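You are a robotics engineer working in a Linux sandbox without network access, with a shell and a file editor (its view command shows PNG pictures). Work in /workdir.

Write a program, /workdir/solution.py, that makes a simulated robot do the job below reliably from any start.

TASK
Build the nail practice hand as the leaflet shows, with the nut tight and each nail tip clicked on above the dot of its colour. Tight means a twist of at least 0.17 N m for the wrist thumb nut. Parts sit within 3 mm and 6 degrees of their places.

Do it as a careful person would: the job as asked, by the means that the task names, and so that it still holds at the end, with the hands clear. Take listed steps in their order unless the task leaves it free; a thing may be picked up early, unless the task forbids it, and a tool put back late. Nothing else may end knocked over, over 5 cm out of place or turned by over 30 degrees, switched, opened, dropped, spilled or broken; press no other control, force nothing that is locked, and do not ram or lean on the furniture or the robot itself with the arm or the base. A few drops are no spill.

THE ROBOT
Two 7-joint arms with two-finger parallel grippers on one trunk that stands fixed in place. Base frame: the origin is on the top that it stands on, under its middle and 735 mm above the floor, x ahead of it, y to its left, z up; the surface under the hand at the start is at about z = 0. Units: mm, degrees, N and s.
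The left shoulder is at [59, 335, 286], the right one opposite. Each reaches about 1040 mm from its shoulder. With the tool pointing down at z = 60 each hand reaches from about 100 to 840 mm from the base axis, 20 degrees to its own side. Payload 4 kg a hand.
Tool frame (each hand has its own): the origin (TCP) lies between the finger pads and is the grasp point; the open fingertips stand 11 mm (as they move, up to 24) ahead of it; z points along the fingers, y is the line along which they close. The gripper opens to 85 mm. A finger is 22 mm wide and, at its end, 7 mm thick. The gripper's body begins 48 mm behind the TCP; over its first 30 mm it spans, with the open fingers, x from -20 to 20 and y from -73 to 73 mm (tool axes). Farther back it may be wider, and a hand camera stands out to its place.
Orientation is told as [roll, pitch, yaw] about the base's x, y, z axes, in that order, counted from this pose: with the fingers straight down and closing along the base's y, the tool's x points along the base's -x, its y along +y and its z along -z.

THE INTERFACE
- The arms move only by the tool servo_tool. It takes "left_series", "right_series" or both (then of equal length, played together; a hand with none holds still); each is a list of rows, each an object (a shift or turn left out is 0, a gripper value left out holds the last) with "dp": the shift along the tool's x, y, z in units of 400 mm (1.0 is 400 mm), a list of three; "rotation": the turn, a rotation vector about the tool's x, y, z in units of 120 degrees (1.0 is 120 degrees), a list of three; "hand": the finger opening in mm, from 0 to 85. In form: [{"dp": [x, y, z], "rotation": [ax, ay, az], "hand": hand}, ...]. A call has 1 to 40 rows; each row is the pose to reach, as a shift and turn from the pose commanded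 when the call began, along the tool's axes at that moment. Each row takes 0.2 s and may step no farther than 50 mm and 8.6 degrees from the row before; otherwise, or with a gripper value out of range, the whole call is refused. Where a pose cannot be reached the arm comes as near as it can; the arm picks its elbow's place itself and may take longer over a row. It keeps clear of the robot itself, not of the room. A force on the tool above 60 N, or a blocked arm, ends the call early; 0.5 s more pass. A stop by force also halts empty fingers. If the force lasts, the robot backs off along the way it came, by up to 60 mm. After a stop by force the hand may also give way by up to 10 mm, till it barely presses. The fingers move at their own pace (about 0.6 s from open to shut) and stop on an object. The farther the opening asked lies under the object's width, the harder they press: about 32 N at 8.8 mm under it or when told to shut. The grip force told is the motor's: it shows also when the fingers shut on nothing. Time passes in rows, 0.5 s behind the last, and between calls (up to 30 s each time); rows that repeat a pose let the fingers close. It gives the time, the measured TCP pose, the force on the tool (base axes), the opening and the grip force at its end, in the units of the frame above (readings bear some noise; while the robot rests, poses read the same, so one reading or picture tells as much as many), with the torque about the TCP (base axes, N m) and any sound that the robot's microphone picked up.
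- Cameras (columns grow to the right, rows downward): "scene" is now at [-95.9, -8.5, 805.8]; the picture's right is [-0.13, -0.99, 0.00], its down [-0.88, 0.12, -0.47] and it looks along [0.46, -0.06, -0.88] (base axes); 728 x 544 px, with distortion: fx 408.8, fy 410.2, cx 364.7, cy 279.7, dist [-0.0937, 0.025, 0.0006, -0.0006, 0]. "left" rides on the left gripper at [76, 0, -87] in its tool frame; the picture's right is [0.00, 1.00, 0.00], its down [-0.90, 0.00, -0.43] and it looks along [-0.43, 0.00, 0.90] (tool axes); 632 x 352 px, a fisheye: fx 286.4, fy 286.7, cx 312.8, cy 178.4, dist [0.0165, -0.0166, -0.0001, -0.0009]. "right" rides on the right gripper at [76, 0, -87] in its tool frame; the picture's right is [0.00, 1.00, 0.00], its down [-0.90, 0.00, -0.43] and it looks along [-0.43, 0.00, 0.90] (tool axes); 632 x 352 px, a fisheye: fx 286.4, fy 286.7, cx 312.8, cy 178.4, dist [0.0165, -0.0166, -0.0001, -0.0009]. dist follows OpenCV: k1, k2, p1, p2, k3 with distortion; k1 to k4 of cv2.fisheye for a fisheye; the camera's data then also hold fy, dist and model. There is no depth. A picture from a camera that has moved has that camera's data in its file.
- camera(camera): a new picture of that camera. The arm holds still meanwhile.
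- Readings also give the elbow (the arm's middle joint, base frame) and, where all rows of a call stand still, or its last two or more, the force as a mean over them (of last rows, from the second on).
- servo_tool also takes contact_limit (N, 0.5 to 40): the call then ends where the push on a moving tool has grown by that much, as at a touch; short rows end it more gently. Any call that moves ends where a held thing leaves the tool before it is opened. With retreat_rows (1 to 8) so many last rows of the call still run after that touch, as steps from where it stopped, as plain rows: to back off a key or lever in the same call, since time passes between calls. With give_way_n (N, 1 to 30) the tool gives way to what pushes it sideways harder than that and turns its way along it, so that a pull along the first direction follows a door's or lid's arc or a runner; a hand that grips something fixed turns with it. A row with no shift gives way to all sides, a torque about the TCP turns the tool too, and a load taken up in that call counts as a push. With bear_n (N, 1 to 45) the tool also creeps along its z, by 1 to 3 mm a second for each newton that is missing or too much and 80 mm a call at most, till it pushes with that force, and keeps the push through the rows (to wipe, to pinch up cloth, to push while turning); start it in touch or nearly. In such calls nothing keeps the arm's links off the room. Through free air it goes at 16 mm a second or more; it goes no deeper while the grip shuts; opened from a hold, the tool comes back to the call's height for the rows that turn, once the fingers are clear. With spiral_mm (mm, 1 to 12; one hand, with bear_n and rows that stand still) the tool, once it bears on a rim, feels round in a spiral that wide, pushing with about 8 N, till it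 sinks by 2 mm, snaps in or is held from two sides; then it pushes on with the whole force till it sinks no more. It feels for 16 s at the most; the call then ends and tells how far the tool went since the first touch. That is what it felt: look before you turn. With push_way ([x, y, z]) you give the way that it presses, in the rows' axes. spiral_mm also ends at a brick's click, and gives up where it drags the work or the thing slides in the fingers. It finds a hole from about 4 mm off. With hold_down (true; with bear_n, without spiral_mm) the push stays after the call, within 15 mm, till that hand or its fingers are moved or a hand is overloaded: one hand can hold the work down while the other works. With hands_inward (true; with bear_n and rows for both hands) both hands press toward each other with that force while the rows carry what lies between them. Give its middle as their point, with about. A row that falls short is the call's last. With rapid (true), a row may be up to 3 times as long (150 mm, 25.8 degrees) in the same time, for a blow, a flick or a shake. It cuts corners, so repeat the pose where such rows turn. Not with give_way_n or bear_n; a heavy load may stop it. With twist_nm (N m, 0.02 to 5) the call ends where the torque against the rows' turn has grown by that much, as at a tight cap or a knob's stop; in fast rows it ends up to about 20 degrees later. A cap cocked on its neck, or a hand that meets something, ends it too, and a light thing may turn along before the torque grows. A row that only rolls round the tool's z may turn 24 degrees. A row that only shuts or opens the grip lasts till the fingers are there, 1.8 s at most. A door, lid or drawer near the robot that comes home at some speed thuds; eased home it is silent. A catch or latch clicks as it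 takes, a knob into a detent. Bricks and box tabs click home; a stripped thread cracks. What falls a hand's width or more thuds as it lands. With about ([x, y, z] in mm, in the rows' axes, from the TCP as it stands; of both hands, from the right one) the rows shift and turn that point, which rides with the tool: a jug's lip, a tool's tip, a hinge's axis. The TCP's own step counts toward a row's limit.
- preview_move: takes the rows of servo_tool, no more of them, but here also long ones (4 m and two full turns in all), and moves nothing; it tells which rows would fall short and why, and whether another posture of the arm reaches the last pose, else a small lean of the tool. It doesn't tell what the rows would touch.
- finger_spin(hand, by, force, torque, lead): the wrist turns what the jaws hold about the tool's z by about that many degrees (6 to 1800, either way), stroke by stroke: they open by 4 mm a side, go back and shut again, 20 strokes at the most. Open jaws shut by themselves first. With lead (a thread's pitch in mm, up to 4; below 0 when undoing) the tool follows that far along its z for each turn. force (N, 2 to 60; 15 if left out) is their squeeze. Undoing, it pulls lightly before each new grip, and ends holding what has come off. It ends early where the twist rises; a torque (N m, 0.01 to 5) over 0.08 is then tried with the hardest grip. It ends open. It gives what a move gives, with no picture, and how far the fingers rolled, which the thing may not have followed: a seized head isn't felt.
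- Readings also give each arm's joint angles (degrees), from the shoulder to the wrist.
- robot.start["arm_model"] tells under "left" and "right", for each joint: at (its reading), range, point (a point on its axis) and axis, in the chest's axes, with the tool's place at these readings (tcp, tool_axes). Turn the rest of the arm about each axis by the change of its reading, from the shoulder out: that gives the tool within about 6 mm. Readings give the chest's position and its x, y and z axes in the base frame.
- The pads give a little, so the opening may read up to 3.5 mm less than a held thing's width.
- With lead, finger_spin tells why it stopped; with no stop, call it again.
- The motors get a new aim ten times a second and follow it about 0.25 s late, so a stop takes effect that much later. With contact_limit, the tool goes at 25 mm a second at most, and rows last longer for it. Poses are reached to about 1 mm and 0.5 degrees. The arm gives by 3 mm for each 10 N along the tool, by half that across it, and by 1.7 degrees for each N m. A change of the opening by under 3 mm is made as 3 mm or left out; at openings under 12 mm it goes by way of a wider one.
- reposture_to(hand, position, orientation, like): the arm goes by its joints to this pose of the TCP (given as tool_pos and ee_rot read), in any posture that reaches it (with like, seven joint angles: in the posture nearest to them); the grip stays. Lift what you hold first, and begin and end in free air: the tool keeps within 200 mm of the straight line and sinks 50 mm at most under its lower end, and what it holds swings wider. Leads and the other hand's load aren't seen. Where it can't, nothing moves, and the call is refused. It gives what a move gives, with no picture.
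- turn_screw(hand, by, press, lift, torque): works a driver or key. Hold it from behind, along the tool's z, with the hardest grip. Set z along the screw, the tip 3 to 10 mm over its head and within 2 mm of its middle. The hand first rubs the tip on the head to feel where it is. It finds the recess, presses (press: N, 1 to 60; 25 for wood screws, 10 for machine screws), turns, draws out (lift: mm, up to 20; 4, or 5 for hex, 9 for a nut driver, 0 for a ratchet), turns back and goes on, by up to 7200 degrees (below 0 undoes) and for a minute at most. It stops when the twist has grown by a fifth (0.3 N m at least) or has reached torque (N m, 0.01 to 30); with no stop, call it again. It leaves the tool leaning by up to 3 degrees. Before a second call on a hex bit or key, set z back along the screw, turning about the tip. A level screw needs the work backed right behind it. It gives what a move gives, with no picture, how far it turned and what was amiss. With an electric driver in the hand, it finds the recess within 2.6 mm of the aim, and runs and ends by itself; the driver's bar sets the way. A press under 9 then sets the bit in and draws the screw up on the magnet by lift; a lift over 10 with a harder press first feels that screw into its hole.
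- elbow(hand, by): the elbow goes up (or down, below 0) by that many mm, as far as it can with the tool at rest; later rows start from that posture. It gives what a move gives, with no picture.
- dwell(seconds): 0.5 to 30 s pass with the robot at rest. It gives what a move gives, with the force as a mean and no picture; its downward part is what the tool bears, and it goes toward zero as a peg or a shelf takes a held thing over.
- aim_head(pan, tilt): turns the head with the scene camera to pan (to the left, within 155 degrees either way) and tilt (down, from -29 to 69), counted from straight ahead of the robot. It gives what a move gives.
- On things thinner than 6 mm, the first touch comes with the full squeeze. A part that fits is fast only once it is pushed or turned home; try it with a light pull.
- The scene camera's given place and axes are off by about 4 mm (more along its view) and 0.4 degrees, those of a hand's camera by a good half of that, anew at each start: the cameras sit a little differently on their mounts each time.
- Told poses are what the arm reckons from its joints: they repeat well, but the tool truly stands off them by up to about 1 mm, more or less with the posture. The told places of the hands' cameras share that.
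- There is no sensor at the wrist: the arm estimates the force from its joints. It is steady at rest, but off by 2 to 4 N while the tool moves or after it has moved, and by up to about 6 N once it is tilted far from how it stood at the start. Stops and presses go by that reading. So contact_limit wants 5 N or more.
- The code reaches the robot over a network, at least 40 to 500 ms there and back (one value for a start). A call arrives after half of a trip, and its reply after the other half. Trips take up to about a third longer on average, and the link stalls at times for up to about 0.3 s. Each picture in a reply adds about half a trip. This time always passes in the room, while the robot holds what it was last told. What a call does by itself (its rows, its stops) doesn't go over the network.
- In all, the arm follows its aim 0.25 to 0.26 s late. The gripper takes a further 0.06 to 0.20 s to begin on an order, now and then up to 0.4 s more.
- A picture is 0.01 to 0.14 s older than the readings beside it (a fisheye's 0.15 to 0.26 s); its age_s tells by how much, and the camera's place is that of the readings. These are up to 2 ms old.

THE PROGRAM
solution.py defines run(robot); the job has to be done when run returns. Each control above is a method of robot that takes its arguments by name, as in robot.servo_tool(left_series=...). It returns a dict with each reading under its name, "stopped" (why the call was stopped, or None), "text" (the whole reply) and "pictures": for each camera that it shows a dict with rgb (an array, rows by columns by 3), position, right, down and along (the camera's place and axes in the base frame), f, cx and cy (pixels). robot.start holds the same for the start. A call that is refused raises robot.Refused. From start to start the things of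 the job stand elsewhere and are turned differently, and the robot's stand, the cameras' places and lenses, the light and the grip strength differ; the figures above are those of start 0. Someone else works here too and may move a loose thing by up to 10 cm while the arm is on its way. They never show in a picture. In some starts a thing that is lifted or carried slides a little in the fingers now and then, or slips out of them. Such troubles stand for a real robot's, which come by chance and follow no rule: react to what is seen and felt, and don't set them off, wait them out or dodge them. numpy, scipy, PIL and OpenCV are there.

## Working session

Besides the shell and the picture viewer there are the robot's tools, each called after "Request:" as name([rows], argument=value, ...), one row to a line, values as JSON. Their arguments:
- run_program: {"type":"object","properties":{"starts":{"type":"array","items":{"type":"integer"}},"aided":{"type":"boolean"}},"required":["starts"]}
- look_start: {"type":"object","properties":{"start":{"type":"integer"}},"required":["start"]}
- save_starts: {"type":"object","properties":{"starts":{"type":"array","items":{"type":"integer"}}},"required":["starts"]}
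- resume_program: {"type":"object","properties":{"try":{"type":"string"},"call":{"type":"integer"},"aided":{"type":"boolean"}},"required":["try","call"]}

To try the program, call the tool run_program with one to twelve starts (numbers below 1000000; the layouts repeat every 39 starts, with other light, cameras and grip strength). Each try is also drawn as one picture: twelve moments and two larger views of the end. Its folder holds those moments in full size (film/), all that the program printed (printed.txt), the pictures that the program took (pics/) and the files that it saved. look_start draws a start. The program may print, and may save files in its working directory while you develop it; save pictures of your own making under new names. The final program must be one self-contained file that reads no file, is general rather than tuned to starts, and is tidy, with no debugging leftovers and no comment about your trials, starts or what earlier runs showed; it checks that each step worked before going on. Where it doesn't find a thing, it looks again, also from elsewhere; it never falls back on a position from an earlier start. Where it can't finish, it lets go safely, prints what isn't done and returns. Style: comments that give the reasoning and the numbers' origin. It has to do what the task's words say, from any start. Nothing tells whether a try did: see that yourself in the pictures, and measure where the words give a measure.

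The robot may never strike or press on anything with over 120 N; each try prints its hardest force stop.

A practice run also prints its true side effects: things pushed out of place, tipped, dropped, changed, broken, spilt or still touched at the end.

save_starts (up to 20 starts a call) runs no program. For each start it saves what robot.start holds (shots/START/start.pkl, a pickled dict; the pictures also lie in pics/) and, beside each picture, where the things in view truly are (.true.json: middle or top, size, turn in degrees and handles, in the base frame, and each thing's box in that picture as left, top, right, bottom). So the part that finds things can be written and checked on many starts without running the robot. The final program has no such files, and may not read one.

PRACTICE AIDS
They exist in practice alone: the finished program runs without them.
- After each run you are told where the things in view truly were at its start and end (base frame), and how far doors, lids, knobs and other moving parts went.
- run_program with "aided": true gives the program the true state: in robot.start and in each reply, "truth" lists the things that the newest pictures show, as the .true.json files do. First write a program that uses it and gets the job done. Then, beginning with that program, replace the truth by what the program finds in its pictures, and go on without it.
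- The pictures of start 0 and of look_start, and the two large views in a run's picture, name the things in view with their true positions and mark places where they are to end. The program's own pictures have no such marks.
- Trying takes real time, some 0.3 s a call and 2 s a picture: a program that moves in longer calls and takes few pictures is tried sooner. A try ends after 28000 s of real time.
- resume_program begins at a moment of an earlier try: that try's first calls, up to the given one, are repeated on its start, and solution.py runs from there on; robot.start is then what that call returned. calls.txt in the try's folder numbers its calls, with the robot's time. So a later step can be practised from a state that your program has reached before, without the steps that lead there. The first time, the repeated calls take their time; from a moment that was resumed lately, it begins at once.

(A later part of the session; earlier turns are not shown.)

```bash
cd /workdir && ls -la . src dev && cat src/00_head.py src/10_geometry.py
```

```text
.:
total 72
drwxr-xr-x 10 agent agent  4096 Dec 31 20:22 .
drwxr-xr-x 22 root  root   4096 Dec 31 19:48 ..
drwxr-xr-x  2 agent agent  4096 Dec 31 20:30 __pycache__
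-rwxr-xr-x  1 agent agent   141 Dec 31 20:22 build.sh
drwxr-xr-x  2 agent agent  4096 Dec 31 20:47 dev
drwxr-xr-x  2 agent agent  4096 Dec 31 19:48 pics
drwxr-xr-x 23 agent agent  4096 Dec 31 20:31 runs
drwxr-xr-x 28 agent agent  4096 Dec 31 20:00 shots
-rw-r--r--  1 agent agent 21470 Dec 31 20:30 solution.py
drwxr-xr-x  2 agent agent  4096 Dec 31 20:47 src
drwxr-xr-x  3 agent agent  4096 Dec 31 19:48 start0
drwxr-xr-x  2 agent agent  4096 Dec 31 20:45 tmp

dev:
total 120
drwxr-xr-x  2 agent agent 4096 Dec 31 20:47 .
drwxr-xr-x 10 agent agent 4096 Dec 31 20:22 ..
-rw-r--r--  1 agent agent 1576 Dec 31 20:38 avg.py
-rw-r--r--  1 agent agent 1808 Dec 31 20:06 ba.py
-rw-r--r--  1 agent agent 1874 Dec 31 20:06 ba2.py
-rw-r--r--  1 agent agent 2726 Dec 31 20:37 cal.py
-rw-r--r--  1 agent agent 4469 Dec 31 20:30 collect.py
-rw-r--r--  1 agent agent  897 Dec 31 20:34 data.py
-rw-r--r--  1 agent agent 2654 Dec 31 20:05 geo.py
-rw-r--r--  1 agent agent  591 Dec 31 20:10 kin.py
-rw-r--r--  1 agent agent  554 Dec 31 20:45 leaf.py
-rw-r--r--  1 agent agent 1343 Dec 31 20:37 lib.py
-rw-r--r--  1 agent agent 1541 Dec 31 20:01 lib0.py
-rw-r--r--  1 agent agent 1810 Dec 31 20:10 lib1.py
-rw-r--r--  1 agent agent  696 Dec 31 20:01 m1.py
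-rw-r--r--  1 agent agent 1349 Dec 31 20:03 m2.py
-rw-r--r--  1 agent agent 2227 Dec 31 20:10 m3.py
-rw-r--r--  1 agent agent 2785 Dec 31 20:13 m4.py
-rw-r--r--  1 agent agent 1951 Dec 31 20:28 m5.py
-rw-r--r--  1 agent agent 1683 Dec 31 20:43 restv.py
-rw-r--r--  1 agent agent 1694 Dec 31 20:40 sf2.py
-rw-r--r--  1 agent agent 1297 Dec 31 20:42 sf3.py
-rw-r--r--  1 agent agent 1030 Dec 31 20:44 sf4.py
-rw-r--r--  1 agent agent 6664 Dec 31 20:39 shapefit.py
-rw-r--r--  1 agent agent 1854 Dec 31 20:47 t_scene.py
-rw-r--r--  1 agent agent  487 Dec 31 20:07 v1.py
-rw-r--r--  1 agent agent 1126 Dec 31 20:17 v2.py
-rw-r--r--  1 agent agent 1581 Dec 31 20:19 v3.py

src:
total 68
drwxr-xr-x  2 agent agent  4096 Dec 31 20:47 .
drwxr-xr-x 10 agent agent  4096 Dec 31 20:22 ..
-rw-r--r--  1 agent agent   372 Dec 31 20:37 00_head.py
-rw-r--r--  1 agent agent  3274 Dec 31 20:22 10_geometry.py
-rw-r--r--  1 agent agent 13203 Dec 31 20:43 20_vision.py
-rw-r--r--  1 agent agent  6239 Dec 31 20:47 25_parts.py
-rw-r--r--  1 agent agent 10333 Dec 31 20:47 30_find.py
-rw-r--r--  1 agent agent 13392 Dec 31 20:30 40_arm.py
"""Build the nail practice hand."""
import itertools
from dataclasses import dataclass, field

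import cv2
import numpy as np
from scipy import ndimage
from scipy.optimize import least_squares
from scipy.spatial import ConvexHull
from scipy.spatial.transform import Rotation


class Trouble(Exception):
    """A step did not work; the caller may look again and retry."""


# --------------------------------------------------------------------------
# Geometry (mm and degrees throughout)
# --------------------------------------------------------------------------
UP = np.array([0.0, 0.0, 1.0])
FINGERS_DOWN = np.diag([-1.0, 1.0, -1.0])  # tool axes at orientation [0, 0, 0]


def wrap(angle):
    return (angle + 180.0) % 360.0 - 180.0


def toward(angle):
    """Level unit vector."""
    return np.array([np.cos(np.radians(angle)), np.sin(np.radians(angle)), 0.0])


def bearing(v):
    return np.degrees(np.arctan2(v[1], v[0]))


def turn_z(angle):
    c, s = toward(angle)[:2]
    return np.array([[c, -s, 0.0], [s, c, 0.0], [0.0, 0.0, 1.0]])


def turn_y(angle):
    c, s = toward(angle)[:2]
    return np.array([[c, 0.0, s], [0.0, 1.0, 0.0], [-s, 0.0, c]])


class Pose:
    """A rigid frame: origin p and axes R (as columns)."""

    def __init__(self, p, R):
        self.p, self.R = np.array(p, float), np.array(R, float)

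    def __mul__(self, other):
        return Pose(self.p + self.R @ other.p, self.R @ other.R)

    def inverse(self):
        return Pose(-self.R.T @ self.p, self.R.T)

    def out(self, points):
        """Points of this frame, told in the outer frame."""
        return np.asarray(points, float) @ self.R.T + self.p

    def into(self, points):
        return (np.asarray(points, float) - self.p) @ self.R

    def shifted(self, shift):
        return Pose(self.p + shift, self.R)

    def raised(self, height):
        return self.shifted(height * UP)

    def nudged(self, step):
        """Shifted by step[:3] and turned by step[3:] about its own origin, in outer axes."""
        return Pose(self.p + step[:3], Rotation.from_rotvec(step[3:], degrees=True).as_matrix() @ self.R)

    def step_to(self, other):
        return np.r_[other.p - self.p, Rotation.from_matrix(other.R @ self.R.T).as_rotvec(degrees=True)]

    @property
    def yaw(self):
        """Turn about the vertical, read off the y axis: that one stays level in a tool that leans."""
        return wrap(bearing(self.R[:, 1]) - 90.0)

    @property
    def tilt(self):
        return np.degrees(np.arccos(np.clip(self.R[2, 2], -1, 1)))


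def flat(x, y, z, yaw=0.0):
    """Pose of a thing that lies level."""
    return Pose((x, y, z), turn_z(yaw))


def tool_pose(p, heading, lean=0.0):
    """The tool with its camera on the side `heading`, pointing `lean` degrees out to that side.

    The line along which the jaws close always stays level.
    """
    return Pose(p, turn_z(heading + 180.0) @ turn_y(lean) @ FINGERS_DOWN)


def heading_and_lean(tool):
    return wrap(tool.yaw + 180.0), np.degrees(np.arctan2(tool.R[2, 0], -tool.R[2, 2]))


def box_distance(points, low, high):
    """Signed distance from an axis-parallel box, below zero inside."""
    d = np.maximum(np.asarray(low) - points, points - np.asarray(high))
    return np.linalg.norm(np.maximum(d, 0), axis=-1) + np.minimum(d.max(axis=-1), 0)


def post_distance(points, centre, radius, height):
    """Signed distance from an upright cylinder that stands on the table."""
    d = np.stack([np.linalg.norm(points[..., :2] - centre, axis=-1) - radius, points[..., 2] - height], -1)
    return np.linalg.norm(np.maximum(d, 0), axis=-1) + np.minimum(d.max(axis=-1), 0)
```

```bash
cd /workdir && cat src/20_vision.py src/25_parts.py
```

```text
# --------------------------------------------------------------------------
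# Seeing: pictures, and fitting a known shape to the edges in them
# --------------------------------------------------------------------------
OWN = (0, 0, 0)  # as a tint: whatever tells the piece's own colour from its surroundings


class Solid:
    """A convex piece of a thing, given by points; a flat one is a mark on a face (a hole, a dot).

    `tint` holds the weights of red, green and blue whose sum rises on stepping into its outline;
    pieces of one tint merge into one outline. Without a tint it only hides what lies behind it.
    """

    def __init__(self, points, tint=None, weight=1.0):
        self.points, self.tint, self.weight = np.array(points, float), tint, weight
        self.planes = None
        if np.ptp(self.points[:, 2]) > 0:
            hull = ConvexHull(self.points)
            self.points, self.planes = self.points[hull.vertices], np.unique(hull.equations.round(6), axis=0)

    def rim(self, eye, spacing):
        """Points along the outline as seen from `eye`, and the outline's outward normals in space."""
        rays = self.points - eye
        axis = rays.mean(0) / np.linalg.norm(rays.mean(0))
        across = np.cross(axis, np.eye(3)[np.argmin(np.abs(axis))])
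        seen = (rays @ np.stack([across, np.cross(axis, across)], 1)) / (rays @ axis)[:, None]
        corners = self.points[cv2.convexHull(np.float32(1000 * seen), returnPoints=False)[:, 0]]
        sides = np.roll(corners, -1, 0) - corners
        normals = np.cross(sides, corners - eye)
        lengths = np.linalg.norm(normals, axis=1)
        normals /= lengths[:, None] + 1e-9
        normals *= np.sign(np.sum(normals * (corners - self.points.mean(0))))
        ends = np.cumsum(lengths) / np.linalg.norm(rays.mean(0))
        count = max(int(ends[-1] / spacing), 12)
        along = (np.arange(count) + 0.5) * ends[-1] / count
        k = np.searchsorted(ends, along)
        share = 1 - (ends[k] - along) / np.diff(ends, prepend=0)[k]
        return corners[k] + share[:, None] * sides[k], normals[k]

    def crossed(self, eye, points, behind=False, margin=0.0):
        """Whether it lies between the eye and each point; with `behind`, anywhere on that line of sight."""
        if self.planes is None:
            return np.zeros(len(points), bool)
        height = self.planes[:, :3] @ eye + self.planes[:, 3] - margin
        slope = (points - eye) @ self.planes[:, :3].T
        cuts = -height / np.where(np.abs(slope) < 1e-9, 1e-9, slope)
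        enters = np.where(slope < 0, cuts, 0).max(1)
        leaves = np.where(slope >= 0, cuts, np.inf).min(1)
        return (enters < leaves) & (behind | (enters < 1 - (1.0 + 2 * margin) / np.linalg.norm(points - eye, axis=1)))


def circle(x, y, z, radius, count=24):
    return np.array([(x, y, z) + radius * toward(angle) for angle in np.arange(count) * 360 / count])


def prism(outline, bottom, top):
    return np.array([(x, y, z) for x, y, *_ in outline for z in (bottom, top)])


def oblong(x, y, width, length, corner=0.0):
    """Outline of a rectangle with rounded corners."""
    arcs = np.array([toward(angle)[:2] for angle in range(9, 360, 18)])
    return (x, y) + corner * arcs + np.sign(arcs) * (width / 2 - corner, length / 2 - corner)


def jaw_solids(opening):
    """The jaws as the hand camera sees them, in the tool frame."""
    tip, inner = fingertip_reach(opening), opening / 2
    pad = [(x, inner + y, tip - z) for x in (-11, 11) for y, z in ((0, 0), (7.5, 0), (0, 39), (13, 39))]
    link = [(x, y, z) for x in (-19, 19) for y, z in
            ((inner + 2, tip - 40), (inner + 30, tip - 48), (8, -85), (70, -85))]
    return [Solid(np.array(points) * (1, side, 1)) for points in (pad, link) for side in (1, -1)]


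class Picture:
    """A picture with its camera. `blinds` are (pose, solids) of things known to block the view."""

    def __init__(self, data, mount=np.zeros(6), blinds=()):
        self.rgb, self.blinds = np.float32(data["rgb"]), list(blinds)
        self.focal, self.centre = np.array([data["f"], data["fy"]]), np.array([data["cx"], data["cy"]])
        self.bend, self.fisheye = np.array(data["dist"]), data["model"] == "fisheye"
        axes = Rotation.from_matrix(np.array([data["right"], data["down"], data["along"]]).T)
        self.told = Pose(data["position"], axes.as_matrix())
        self.remount(mount)

    def remount(self, mount):
        self.camera = self.told * flat(0, 0, 0).nudged(mount)

    def pixels(self, points):
        q = self.camera.into(points)
        off_axis = np.hypot(q[..., 0], q[..., 1]) + 1e-9
        angle = np.minimum(np.arctan2(off_axis, q[..., 2]), 1.3)
        if self.fisheye:
            radius = angle * np.polyval(np.r_[self.bend[::-1], 1], angle ** 2)
        else:  # the tangential terms shift by under a pixel and are left out
            radius = np.tan(angle) * np.polyval(np.r_[self.bend[[4, 1, 0]], 1], np.minimum(np.tan(angle) ** 2, 2))
        return q[..., :2] * (radius / off_axis)[..., None] * self.focal + self.centre

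    def colours(self, pixels):
        """Colours at a two-dimensional array of pixel places."""
        return cv2.remap(self.rgb, np.float32(pixels), None, cv2.INTER_LINEAR, borderMode=cv2.BORDER_REPLICATE)

    def frames(self, pixels, margin=3):
        inside = ((pixels > margin) & (pixels < np.array(self.rgb.shape[1::-1]) - 1 - margin)).all(-1)
        if self.fisheye:  # black beyond the lens's circle
            inside &= np.linalg.norm(pixels - self.centre, axis=-1) < 308 - margin
        return inside

    def shows(self, points, margin=1.5):
        clear = self.frames(self.pixels(points))
        for pose, solids in self.blinds:
            for solid in solids:
                clear &= ~solid.crossed(pose.into(self.camera.p), pose.into(points), margin=margin)
        return clear

    def scale_at(self, point):
        """Millimetres a pixel."""
        return np.linalg.norm(point - self.camera.p) / self.focal[0]


class TopView:
    """A picture laid out on a level square: x along the columns, y along the rows."""

    def __init__(self, picture, centre, size, step):
        self.step, self.corner = step, np.array(centre, float) - (size / 2, size / 2, 0)
        count = int(size / step) + 1
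        pixels = picture.pixels(self.place(np.stack(np.meshgrid(np.arange(count), np.arange(count)), -1)))
        self.rgb = picture.colours(pixels)
        coarse = np.arange(0, count + 5, 6)  # hidden parts are found on a coarser grid, to save time
        places = self.place(np.stack(np.meshgrid(coarse, coarse), -1))
        shown = picture.shows(places.reshape(-1, 3)).reshape(places.shape[:2])
        self.shown = np.kron(shown, np.ones((6, 6), bool))[3:count + 3, 3:count + 3] & picture.frames(pixels)

    def place(self, cells):
        cells = np.asarray(cells, float)
        return self.corner + self.step * np.concatenate([cells, 0 * cells[..., :1]], -1)

    def cell(self, points):
        return (np.asarray(points)[..., :2] - self.corner[:2]) / self.step

    def blurred(self, image, width):
        return cv2.GaussianBlur(np.float32(image), (0, 0), width / self.step)


@dataclass
class Edges:
    """Points of a shape's outline and the edges found next to them in one picture."""
    picture: Picture
    points: np.ndarray  # in the shape's frame
    found: np.ndarray  # pixels
    normals: np.ndarray  # outward, in the picture
    weights: np.ndarray  # 0 where there is no edge
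    pieces: np.ndarray  # which solid each point belongs to
    hidden: int  # how many more points are out of sight

    def misses(self, pose):
        return np.sum((self.picture.pixels(pose.out(self.points)) - self.found) * self.normals, 1)


def find_edges(picture, solids, pose, reach):
    """Look up to `reach` pixels to both sides of the outline for a step in each piece's tint."""
    eye, scale = pose.into(picture.camera.p), picture.scale_at(pose.p)
    points, outward, pieces = [], [], []
    for k, solid in enumerate(solids):
        if solid.tint is not None:
            rim, normals = solid.rim(eye, max(3 * scale, np.ptp(solid.points) / 25))
            free = np.ones(len(rim), bool)
            for other in solids:
                if other is not solid:
                    merges = other.tint == solid.tint
                    free &= ~other.crossed(eye, rim + merges * scale * normals, behind=merges)
            points.append(rim[free])
            outward.append(normals[free])
            pieces += [k] * free.sum()
    points, outward, pieces = np.vstack(points), np.vstack(outward), np.array(pieces, int)
    shown = picture.shows(pose.out(points), margin=1.0 + scale)
    points, outward, pieces = points[shown], outward[shown], pieces[shown]
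    if len(points) < 6:
        return None
    pixels = picture.pixels(pose.out(points))
    normals = picture.pixels(pose.out(points + 0.1 * outward)) - pixels
    normals /= np.linalg.norm(normals, axis=1, keepdims=True)
    offsets = np.arange(-round(reach) - 2, round(reach) + 2.1, 0.5)
    lines = pixels[:, None] + offsets[:, None] * normals[:, None]
    sideways = normals[:, None, ::-1] * (1, -1)
    colours = sum(picture.colours(lines + k * sideways) for k in (-1, 0, 1)) / 3
    tints = np.array([solids[k].tint for k in pieces], float)
    for k in set(pieces):
        if solids[k].tint == OWN:
            its = pieces == k
            inner = picture.pixels(pose.out((points[its] + solids[k].points.mean(0)) / 2))
            contrast = np.median(picture.colours(inner[None])[0], 0) - colours[its, -3:].mean(1)
            contrast -= 0.94 * contrast.mean(1, keepdims=True)  # shade changes brightness more than hue
            tints[its] = contrast / (np.linalg.norm(contrast, axis=1, keepdims=True) + 0.5)
    fall = -2 * ndimage.gaussian_filter1d(np.einsum("nsc,nc->ns", colours, tints), 1.5, order=1, mode="nearest")
    peaks = (fall >= np.roll(fall, 1, 1)) & (fall > np.roll(fall, -1, 1)) & (np.abs(offsets) <= reach + 1)
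    liking = np.where(peaks, fall, 0) * np.exp(-0.5 * (offsets / reach) ** 2)
    k, n = np.clip(liking.argmax(1), 1, len(offsets) - 2), np.arange(len(points))
    before, peak, after = fall[n, k - 1], fall[n, k], fall[n, k + 1]
    place = offsets[k] + 0.25 * (after - before) / np.maximum(2 * peak - before - after, 1e-3)
    # Tints are scaled so that grain makes steps of about 1 a pixel, and clear edges 5 or more.
    weights = np.clip((peak - 1.5) / 4, 0, 1) * peaks[n, k] * [solids[k].weight for k in pieces]
    return Edges(picture, points, pixels + place[:, None] * normals, normals, weights, pieces, int((~shown).sum()))


@dataclass
class Fit:
    pose: Pose
    match: float = 0.0  # share of the visible outline that lies on an edge, 0 to 1
    seen: float = 0.0  # share of the outline that is visible
    scatter: float = 1.0  # of the edges about the outline, in pixels
    edges: list = field(default_factory=list)


def fit(pictures, solids, guess, spread, reach=4.0, axes=np.eye(3)):
    """Shift and turn a shape until its outline lies on the edges of the pictures.

    `spread` tells how far it may be from the guess (3 shifts and 3 turns, along `axes`);
    `reach` (mm) how far from the outline edges are looked for at first.
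    """
    # Bright colours bleed outward by up to a pixel, so each tint's outline may also swell as a whole.
    tints = sorted({solid.tint for solid in solids if solid.tint is not None})
    spread = np.r_[np.maximum(spread, 1e-3), [0.25] * len(tints)]

    def moved(step):
        return guess.nudged(np.r_[axes @ step[:3], axes @ step[3:6]])

    step = np.zeros(len(spread))
    for share in (1.0, 1.0, 0.6, 0.3, 0.0, 0.0):
        reaches = [max(share * reach / picture.scale_at(guess.p), 2.0) for picture in pictures]
        sets = [find_edges(picture, solids, moved(step), r) for picture, r in zip(pictures, reaches)]
        sets = [edges for edges in sets if edges]
        if not sets:
            return Fit(guess)
        weights = np.concatenate([edges.weights for edges in sets])
        pieces = [solids[k] for edges in sets for k in edges.pieces]
        swells = np.array([6 + tints.index(piece.tint) for piece in pieces])

        def misses(step):
            pose = moved(step)
            return np.concatenate([edges.misses(pose) for edges in sets]) + step[swells]

        miss = misses(step)
        slopes = np.stack([misses(step + 0.05 * e) - miss for e in np.eye(len(step))], 1) / 0.05
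        for _ in range(3):  # Gauss-Newton; an edge far from the others' consensus counts less and less
            trust = weights / (1 + (miss / (0.5 * max(reaches))) ** 2) ** 2
            step = step - np.linalg.solve((slopes.T * trust) @ slopes + np.diag(spread ** -2.0),
                                          (slopes.T * trust) @ miss + step / spread ** 2)
            miss = misses(step)
    return Fit(moved(step), match=weights @ np.exp(-0.5 * miss ** 2) / sum(piece.weight for piece in pieces),
               seen=len(pieces) / (len(pieces) + sum(edges.hidden for edges in sets)),
               scatter=np.sqrt((weights @ np.minimum(miss ** 2, 0.5) + 0.5) / (weights.sum() + 1)), edges=sets)


# --------------------------------------------------------------------------
# The kit, as measured in calibrated pictures. Each frame has its origin under the part's middle;
# fingers and nail tips point along -y.
# --------------------------------------------------------------------------
SKIN, HOLE, WHITE = (1.07, -0.43, -0.43), (-0.3, -0.1, 0.0), (-0.4, 0.0, 0.7)
DARK, GREEN = (-0.1, -0.3, -0.1), (-0.6, 1.0, -0.4)

HAND_OUTLINE = np.array([
    (22.4, 53.1), (10.3, 59.2), (-13.8, 59.4), (-21.6, 57.6), (-29.7, 50.9), (-33.8, 42.2), (-38.6, 28.9),
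    (-46.5, 0.0), (-48.6, -25.2), (-48.5, -41.2), (-44.7, -46.9), (-39.7, -50.0), (-19.8, -56.2), (7.3, -59.6),
    (30.4, -54.8), (36.8, -48.6), (44.0, -28.5), (50.5, -2.0), (48.6, 9.0), (39.9, 26.8), (30.1, 42.7)])
BLOCK_OUTLINE = np.vstack([HAND_OUTLINE[:8], [(-48.9, -26.0), (27.4, -26.0), (27.4, 47.2)]])
PIN_HOLES = np.array([(-8.05, -6.7), (-4.05, 33.3)])  # in palm and back alike; the second takes the stud
LEDGE, BLOCK_TOP, BACK_TOP = 10.0, 22.4, 9.0  # the fingers lie on the palm's ledge, the back on its block
PEG_TOP, RING_TOP, NAIL_BED, TENON_TOP = 22.5, 10.0, 9.0, 12.0
RING_FROM_END, TENON_FROM_END, SOCKET = 8.2, 12.6, 4.0  # the socket lies off the tip's middle, to its blunt end

FINGER_SIZES = {"thumb": (71.0, 21.7), "finger": (89.1, 17.6), "long finger": (103.1, 17.8),
                "little finger": (75.0, 15.4)}
# From the thumb to the little finger: kind, peg on the palm, direction, dot on the rest.
DIGITS = [("thumb", (39.2, 0.0), 55.9, (85.7, 6.8)), ("finger", (27.2, -45.2), 20.9, (46.7, -81.4)),
          ("long finger", (6.0, -49.2), 5.9, (4.6, -104.7)), ("finger", (-16.2, -46.1), -9.1, (-42.1, -87.1)),
          ("little finger", (-38.3, -39.1), -26.1, (-83.0, -59.6))]
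HUES = {"red": 359.0, "pink": 339.0, "purple": 278.0, "teal": 175.0}  # and white, which has none
TIPS = [f"{colour} tip" for colour in (*HUES, "white")]

REST_SIZE, REST_TOP, GUIDE_TOP, STUD_TOP = (196.0, 232.0), 14.0, 47.0, 62.0
PALM_ON_REST = flat(-11.9, 46.35, REST_TOP)
TRAY_SIZE, TRAY_FLOOR, TRAY_RIM = (280.0, 240.0), 4.0, 9.0

# The leaflet stands like an easel. Its print, in brightness 0 to 9, in squares of 20 mm from the top down:
LEAFLET_PRINT = """777777777777777999998 899757998778998799987 998999999999999999897 832369766897677986787
                   511268555785557866667 643487656887669866688 899978888999999988888 899757999999999856558
                   999999888996555525328 985799676673324635328 777887555875438622217 877778887999999622337"""
LEAFLET_FOOT, LEAFLET_SLOPE, LEAFLET_TOP = -96.0, 0.64, 265.0


def ring_of(kind):
    return np.array([0.0, FINGER_SIZES[kind][0] / 2 - RING_FROM_END, 0.0])


def tenon_of(kind):
    return np.array([0.0, TENON_FROM_END - FINGER_SIZES[kind][0] / 2, 0.0])


def finger_shape(kind):
    length, width = FINGER_SIZES[kind]
    ring, tenon, end = ring_of(kind)[1], tenon_of(kind)[1], -length / 2

    def section(y, breadth, height):
        return [(side * across * breadth / 2, y, up * height) for side in (1, -1)
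                for across, up in ((0.87, 0.0), (1.0, 0.57), (0.68, 0.85), (0.25, 1.0))]

    knuckles = ring - 16.0 - 0.1 * length, ring + 37.8 - 0.85 * length
    return [Solid(prism(circle(0, ring, 0, 9.2), 0, RING_TOP), SKIN),
            Solid(section(ring - 6, 11.5 + 0.2 * width, 10.7) + section(knuckles[0], width, 16.6)
                  + section(knuckles[1], width, 16.6), SKIN),
            Solid(section(knuckles[1], width, 10.0) + section(end + 7, 0.87 * width, 10.0)
                  + section(end + 2, 0.7 * width, 9.0) + section(end, 0.43 * width, 6.3), SKIN),
            Solid(circle(0, ring, RING_TOP, 3.3), HOLE, 2.0),
            Solid(prism(oblong(0, tenon, 5.1, 8.1), NAIL_BED, TENON_TOP), WHITE, 2.0)]


def tip_shape():
    """An egg, blunt toward the knuckle, with upright sides under a dome."""
    half = [(1.3, 12.2), (3.4, 11.5), (5.2, 9.65), (6.6, 6.1), (7.1, 1.0), (6.55, -4.05), (5.3, -8.1),
            (3.85, -10.65), (1.65, -12.2)]
    return [Solid([(side * x * across, y * along, z) for x, y in half for side in (1, -1) for across, along, z in
                   ((0.98, 0.98, 0.0), (1.0, 1.0, 4.8), (0.8, 0.88, 6.6), (0.3, 0.5, 8.0))], OWN)]


def rest_shape():
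    solids = [Solid(prism(oblong(0, 0, *REST_SIZE, 16), 0, REST_TOP), DARK, 0.5)]
    solids += [Solid(circle(*dot, REST_TOP, 5.0), OWN, 2.0) for *_, dot in DIGITS]
    for kind, _, direction, dot in DIGITS:  # a cradle with two cheeks lies 21 mm short of each dot
        cradle = prism(oblong(0, 21, FINGER_SIZES[kind][1] + 7, 14), REST_TOP, REST_TOP + LEDGE + 6)
        solids.append(Solid(flat(*dot, 0, direction).out(cradle)))
    return solids + [Solid(PALM_ON_REST.out(prism(circle(*hole, 0, 3.0, 8), 0, top - REST_TOP)))
                     for hole, top in zip(PIN_HOLES, (GUIDE_TOP, STUD_TOP))]


def rim_shape():
    width, length = TRAY_SIZE
    bars = [oblong(side * (width / 2 - 2.5), 0, 5, length - 12) for side in (1, -1)]
    bars += [oblong(0, side * (length / 2 - 2.5), width - 12, 5) for side in (1, -1)]
    bars += [circle(a * (width / 2 - 8), b * (length / 2 - 8), 0, 6, 8) for a in (1, -1) for b in (1, -1)]
    return [Solid(prism(bar, 0, TRAY_RIM)) for bar in bars]


SHAPES = {
    "rest": rest_shape(),
    "rim": rim_shape(),
    "leaflet": [Solid([(x, y, z) for x in (-210, 210) for y, z in (
        (LEAFLET_FOOT, 0), (LEAFLET_FOOT + LEAFLET_SLOPE * LEAFLET_TOP, LEAFLET_TOP), (100, LEAFLET_TOP), (100, 0))])],
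    "palm": [Solid(prism(HAND_OUTLINE, 0, LEDGE), SKIN), Solid(prism(BLOCK_OUTLINE, 0, BLOCK_TOP), SKIN),
             *(Solid(circle(*hole, BLOCK_TOP, 3.3), HOLE, 2.0) for hole in PIN_HOLES),
             *(Solid(np.vstack([prism(circle(*peg, 0, 2.85, 12), LEDGE, PEG_TOP - 1.5),
                                circle(*peg, PEG_TOP, 1.9, 12)]), WHITE) for _, peg, *_ in DIGITS)],
    "back": [Solid(prism(HAND_OUTLINE, 0, BACK_TOP), SKIN),
             *(Solid(circle(*hole, BACK_TOP, 3.3), HOLE, 2.0) for hole in PIN_HOLES)],
    "nut": [Solid(prism(circle(0, 0, 0, 12.2), 0, 14.0), DARK), Solid(circle(0, 0, 14.0, 3.15), HOLE, 2.0)],
    **{kind: finger_shape(kind) for kind in FINGER_SIZES},
    **{kind: tip_shape() for kind in TIPS},
}
```

```bash
cd /workdir && cat src/30_find.py
```

```text
# --------------------------------------------------------------------------
# Finding things in a picture without knowing where they are
# --------------------------------------------------------------------------
WORK_AREA = np.array([450.0, 100.0, 0.0]), 1400.0  # middle and side of a square that holds all the arms reach


def balanced(view):
    """The view's colours with the light's cast taken out: the table top is grey."""
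    rgb = view.rgb[view.shown]
    level = rgb.mean(1, keepdims=True)
    grey = (np.ptp(rgb, axis=1) < 0.16 * level[:, 0]) & (level[:, 0] > 90) & (level[:, 0] < 248)
    return view.rgb / (np.median(rgb[grey] / level[grey], 0) if grey.sum() > 200 else 1.0)


def hue_and_chroma(rgb):
    red, green, blue = np.moveaxis(np.asarray(rgb, float), -1, 0)
    a, b = red - (green + blue) / 2, 0.866 * (green - blue)
    return np.degrees(np.arctan2(b, a)) % 360, np.hypot(a, b)


def find_slabs(view, size, inside):
    """Poses of rectangles that have an edge along their sides and `inside` true within; likeliest first."""
    shade = view.blurred(np.log(view.rgb + 20), 1.5)
    middle, best, turn = (np.array(view.shown.shape) - 1) / 2, -np.ones(view.shown.shape), np.zeros(view.shown.shape)
    width, length = np.round(np.array(size) / view.step).astype(int)
    for yaw in range(0, 180, 4):
        spin = cv2.getRotationMatrix2D(tuple(middle), yaw, 1.0)
        turned, filled, shown = (cv2.warpAffine(np.float32(image), spin, view.shown.shape, borderMode=border)
                                 for image, border in ((shade, cv2.BORDER_REPLICATE), (inside, 0), (view.shown, 0)))
        sides = []
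        for axis, span, window in ((1, width, (3, int(0.85 * length))), (0, length, (int(0.85 * width), 3))):
            # A tenth in brightness from cell to cell is a full edge; what is hidden counts as a third of one.
            edge = np.minimum(np.abs(np.gradient(turned, axis=axis)).max(2) / 0.1, 1)
            edge = cv2.blur(ndimage.maximum_filter1d(edge, 3, axis) * shown + 0.3 * (1 - shown), window)
            sides += [np.roll(edge, span // 2, axis), np.roll(edge, -(span // 2), axis)]
        box = int(0.9 * width), int(0.9 * length)
        score = np.prod(sides, 0) ** 0.25 * cv2.blur(filled * shown, box) / np.maximum(cv2.blur(shown, box), 0.6)
        score = cv2.warpAffine(score, spin, view.shown.shape, flags=cv2.WARP_INVERSE_MAP + cv2.INTER_LINEAR)
        turn[score > best], best = yaw, np.maximum(score, best)
    rows, columns = np.nonzero((best == ndimage.maximum_filter(best, int(min(width, length)))) & (best > 0.2))
    return [flat(*view.place((columns[k], rows[k]))[:2], 0, turn[rows[k], columns[k]])
            for k in np.argsort(-best[rows, columns])[:3]]


def level_spread(shift, height=0.5, turn=5.0):
    """For `fit`: a thing that lies level."""
    return [shift, shift, height, 0.05, 0.05, turn]


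def find_rest(picture, centre, size):
    """The rest is the dark slab; its dots tell which way round it lies."""
    view = TopView(picture, (*centre[:2], 10.0), size, 3.0)
    level = view.rgb.mean(2)
    dark = (level < 0.8 * np.percentile(level[view.shown], 75)) & (hue_and_chroma(balanced(view))[1] < 30)
    skin = is_skin(balanced(view))  # what is built on it so far
    fits = [fit([picture], SHAPES["rest"], slab * flat(0, 0, 0, turn), level_spread(6), reach=9)
            for slab in find_slabs(view, REST_SIZE, dark + 0.6 * skin) for turn in (0, 180)]
    return max(fits, key=lambda found: found.match * found.seen ** 0.3, default=Fit(flat(*centre)))


def tray_shape(tint):
    return [Solid(prism(oblong(0, 0, *TRAY_SIZE, 12), 0, TRAY_RIM), tint)]


def find_trays(picture, rest):
    """The green and the grey tray, as (shape, pose): their floors and rims matter to the jaws."""
    view = TopView(picture, WORK_AREA[0] + 6 * UP, WORK_AREA[1], 3.0)
    hue, chroma = hue_and_chroma(balanced(view))
    free = box_distance(rest.into(view.place(np.indices(hue.shape).T))[..., :2], (-98, -116), (98, 116)) > 0
    trays = []
    for tint, inside in ((GREEN, (chroma > 12) & (hue > 70) & (hue < 160)),
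                         (DARK, (chroma < 12) & (view.rgb.mean(2) > 60) & (view.rgb.mean(2) < 200) & free)):
        for slab in find_slabs(view, TRAY_SIZE, inside)[:1]:
            trays.append((tray_shape(tint), fit([picture], tray_shape(tint), slab, level_spread(5), reach=8).pose))
    return trays


def find_leaflet(picture):
    """(likeness, pose): the print is laid over the picture for every place and turn."""
    shades = np.array([[int(digit) for digit in row] for row in LEAFLET_PRINT.split()], float)
    shades = (shades - shades.mean()) / shades.std()
    heights = 240.0 - 20.0 * np.arange(len(shades))
    views = [TopView(picture, WORK_AREA[0] + z * UP, WORK_AREA[1] + 400, 5.0) for z in heights]
    layers = [view.blurred(view.rgb.mean(2), 7.0) for view in views]
    best = (0.0, None)
    margin, count = 56, len(layers[0])  # the print reaches 280 mm from its middle at the most
    for yaw in range(0, 360, 4):
        product = total = squares = 0.0
        for row, layer, z in zip(shades, layers, heights):
            for shade, x in zip(row, range(-200, 201, 20)):
                a, b, _ = np.round(turn_z(yaw) @ (x, LEAFLET_FOOT + LEAFLET_SLOPE * z, 0) / 5.0).astype(int) + margin
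                patch = layer[b:b + count - 2 * margin:2, a:a + count - 2 * margin:2]
                product, total, squares = product + shade * patch, total + patch, squares + patch ** 2
        likeness = product / shades.size / np.sqrt(squares / shades.size - (total / shades.size) ** 2 + 50)
        row, column = np.unravel_index(likeness.argmax(), likeness.shape)
        if likeness[row, column] > best[0]:
            best = likeness[row, column], flat(*views[0].place(2 * np.array([column, row]) + margin)[:2], 0, yaw)
    return best


def is_skin(rgb):
    hue, chroma = hue_and_chroma(rgb)
    return (chroma > 20) & (hue > 8) & (hue < 66)


def colour_name(rgb):
    hue, chroma = hue_and_chroma(rgb)
    gaps = {name: abs(wrap(hue - HUES[name])) for name in HUES}
    return min(gaps, key=gaps.get) if chroma > 22 and min(gaps.values()) < 20 else "white"


def blobs(view, mask, least, most):
    """(middle, direction of the long axis, length, width, cells) of each patch of `least` to `most` mm2."""
    mask = ndimage.binary_opening(mask & view.shown, iterations=1 if view.step > 1.2 else 2)
    labels, _ = ndimage.label(mask)
    for k, window in enumerate(ndimage.find_objects(labels)):
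        cells = np.argwhere(ndimage.binary_fill_holes(labels[window] == k + 1)) + (window[0].start, window[1].start)
        if least < len(cells) * view.step ** 2 < most:
            points = view.place(cells[:, ::-1])
            axes = np.linalg.eigh(np.cov(points[:, :2].T))[1]
            width, length = np.ptp(points[:, :2] @ axes, axis=0) + view.step
            yield points.mean(0), bearing(axes[:, 1]), length, width, tuple(cells.T)


def guess_parts(view):
    """For each patch of a part's colour and size: its middle and the (kind, turn) it might be."""
    rgb = balanced(view)
    hue, chroma = hue_and_chroma(view.blurred(rgb, 0.8))
    level = view.blurred(rgb.mean(2), 0.8)
    window = 2 * int(22 / view.step) + 1

    def against_ground(image):
        return image - cv2.medianBlur(np.uint8(np.clip(image, 0, 255)), window)

    for middle, axis, length, width, _ in blobs(view, is_skin(view.blurred(rgb, 0.8)), 700, 15000):
        if width > 70 and length < 150:
            yield middle, [(kind, axis + turn + way) for kind in ("palm", "back")
                           for way in (90, -90) for turn in (-20, 0, 20)]
        elif width < 40:
            yield middle, [(kind, axis + way) for kind, size in FINGER_SIZES.items()
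                           for way in (90, -90) if abs(length - size[0] - 2) < 14]
    # The white tip is cream: warmer than the table even where it is no brighter.
    pale = view.blurred(against_ground(level) + 1.5 * against_ground(rgb[..., 0] - rgb[..., 2] + 128), 1.2)
    masks = [(chroma > 22) & (np.abs(wrap(hue - middle)) < half) for middle, half in ((342, 26), (282, 32), (178, 22))]
    masks.append((pale > np.maximum(0.45 * ndimage.maximum_filter(pale, window // 2), 7)) & (chroma < 38))
    for mask in masks:
        for middle, axis, length, width, cells in blobs(view, mask, 110, 560):
            kind = colour_name(np.median(rgb[cells], 0)) + " tip"
            if length < 38 and (mask is masks[-1]) == (kind == "white tip"):
                yield middle, [(kind, axis + 90), (kind, axis - 90)]
    ground = level - against_ground(level)
    for middle, _, length, width, _ in blobs(view, (level < 0.62 * ground) & (chroma < 35) & (ground > 90), 300, 1100):
        if length < 45:
            yield middle, [("nut", 0.0)]


def merit(found):
    """Which of two fits to the same patch is the better: mirror images differ only in their scatter."""
    return found.match - found.scatter


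def on_bare_ground(view, rgb, kind, pose):
    """Whether table, tray or rest lies round the part, not the wood or print that has the same colours."""
    points = np.vstack([solid.points for solid in SHAPES[kind]])
    cells = view.cell(pose.out(circle(0, 0, 0, 1) * (np.abs(points).max(0) + 12)))
    rows, columns = np.clip(np.round(cells[:, ::-1]).astype(int), 0, len(rgb) - 1).T
    hue, chroma = hue_and_chroma(rgb[rows, columns])
    return np.mean(((chroma < 16) | ((hue > 70) & (hue < 190))) & (rgb[rows, columns].mean(1) > 45)) > 0.65


def find_parts(picture, centre, size, ground):
    """All (kind, fit) in a square; `ground` gives the height of what a point lies over."""
    view = TopView(picture, (*centre[:2], 10.0), size, np.clip(0.8 * picture.scale_at(centre), 1.0, 1.6))
    rgb, found = balanced(view), []
    for middle, guesses in guess_parts(view):
        place = (*middle[:2], ground(middle))
        fits = [(kind, fit([picture], SHAPES[kind], flat(*place, yaw), level_spread(6, turn=15),
                           reach=9 if kind in ("palm", "back") else 5)) for kind, yaw in guesses]
        for kind, best in sorted(fits, key=lambda pair: -merit(pair[1]))[:1]:
            if best.seen > 0.7 and best.match > 0.5 and on_bare_ground(view, rgb, kind, best.pose):
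                found.append((kind, best))
    return found
```

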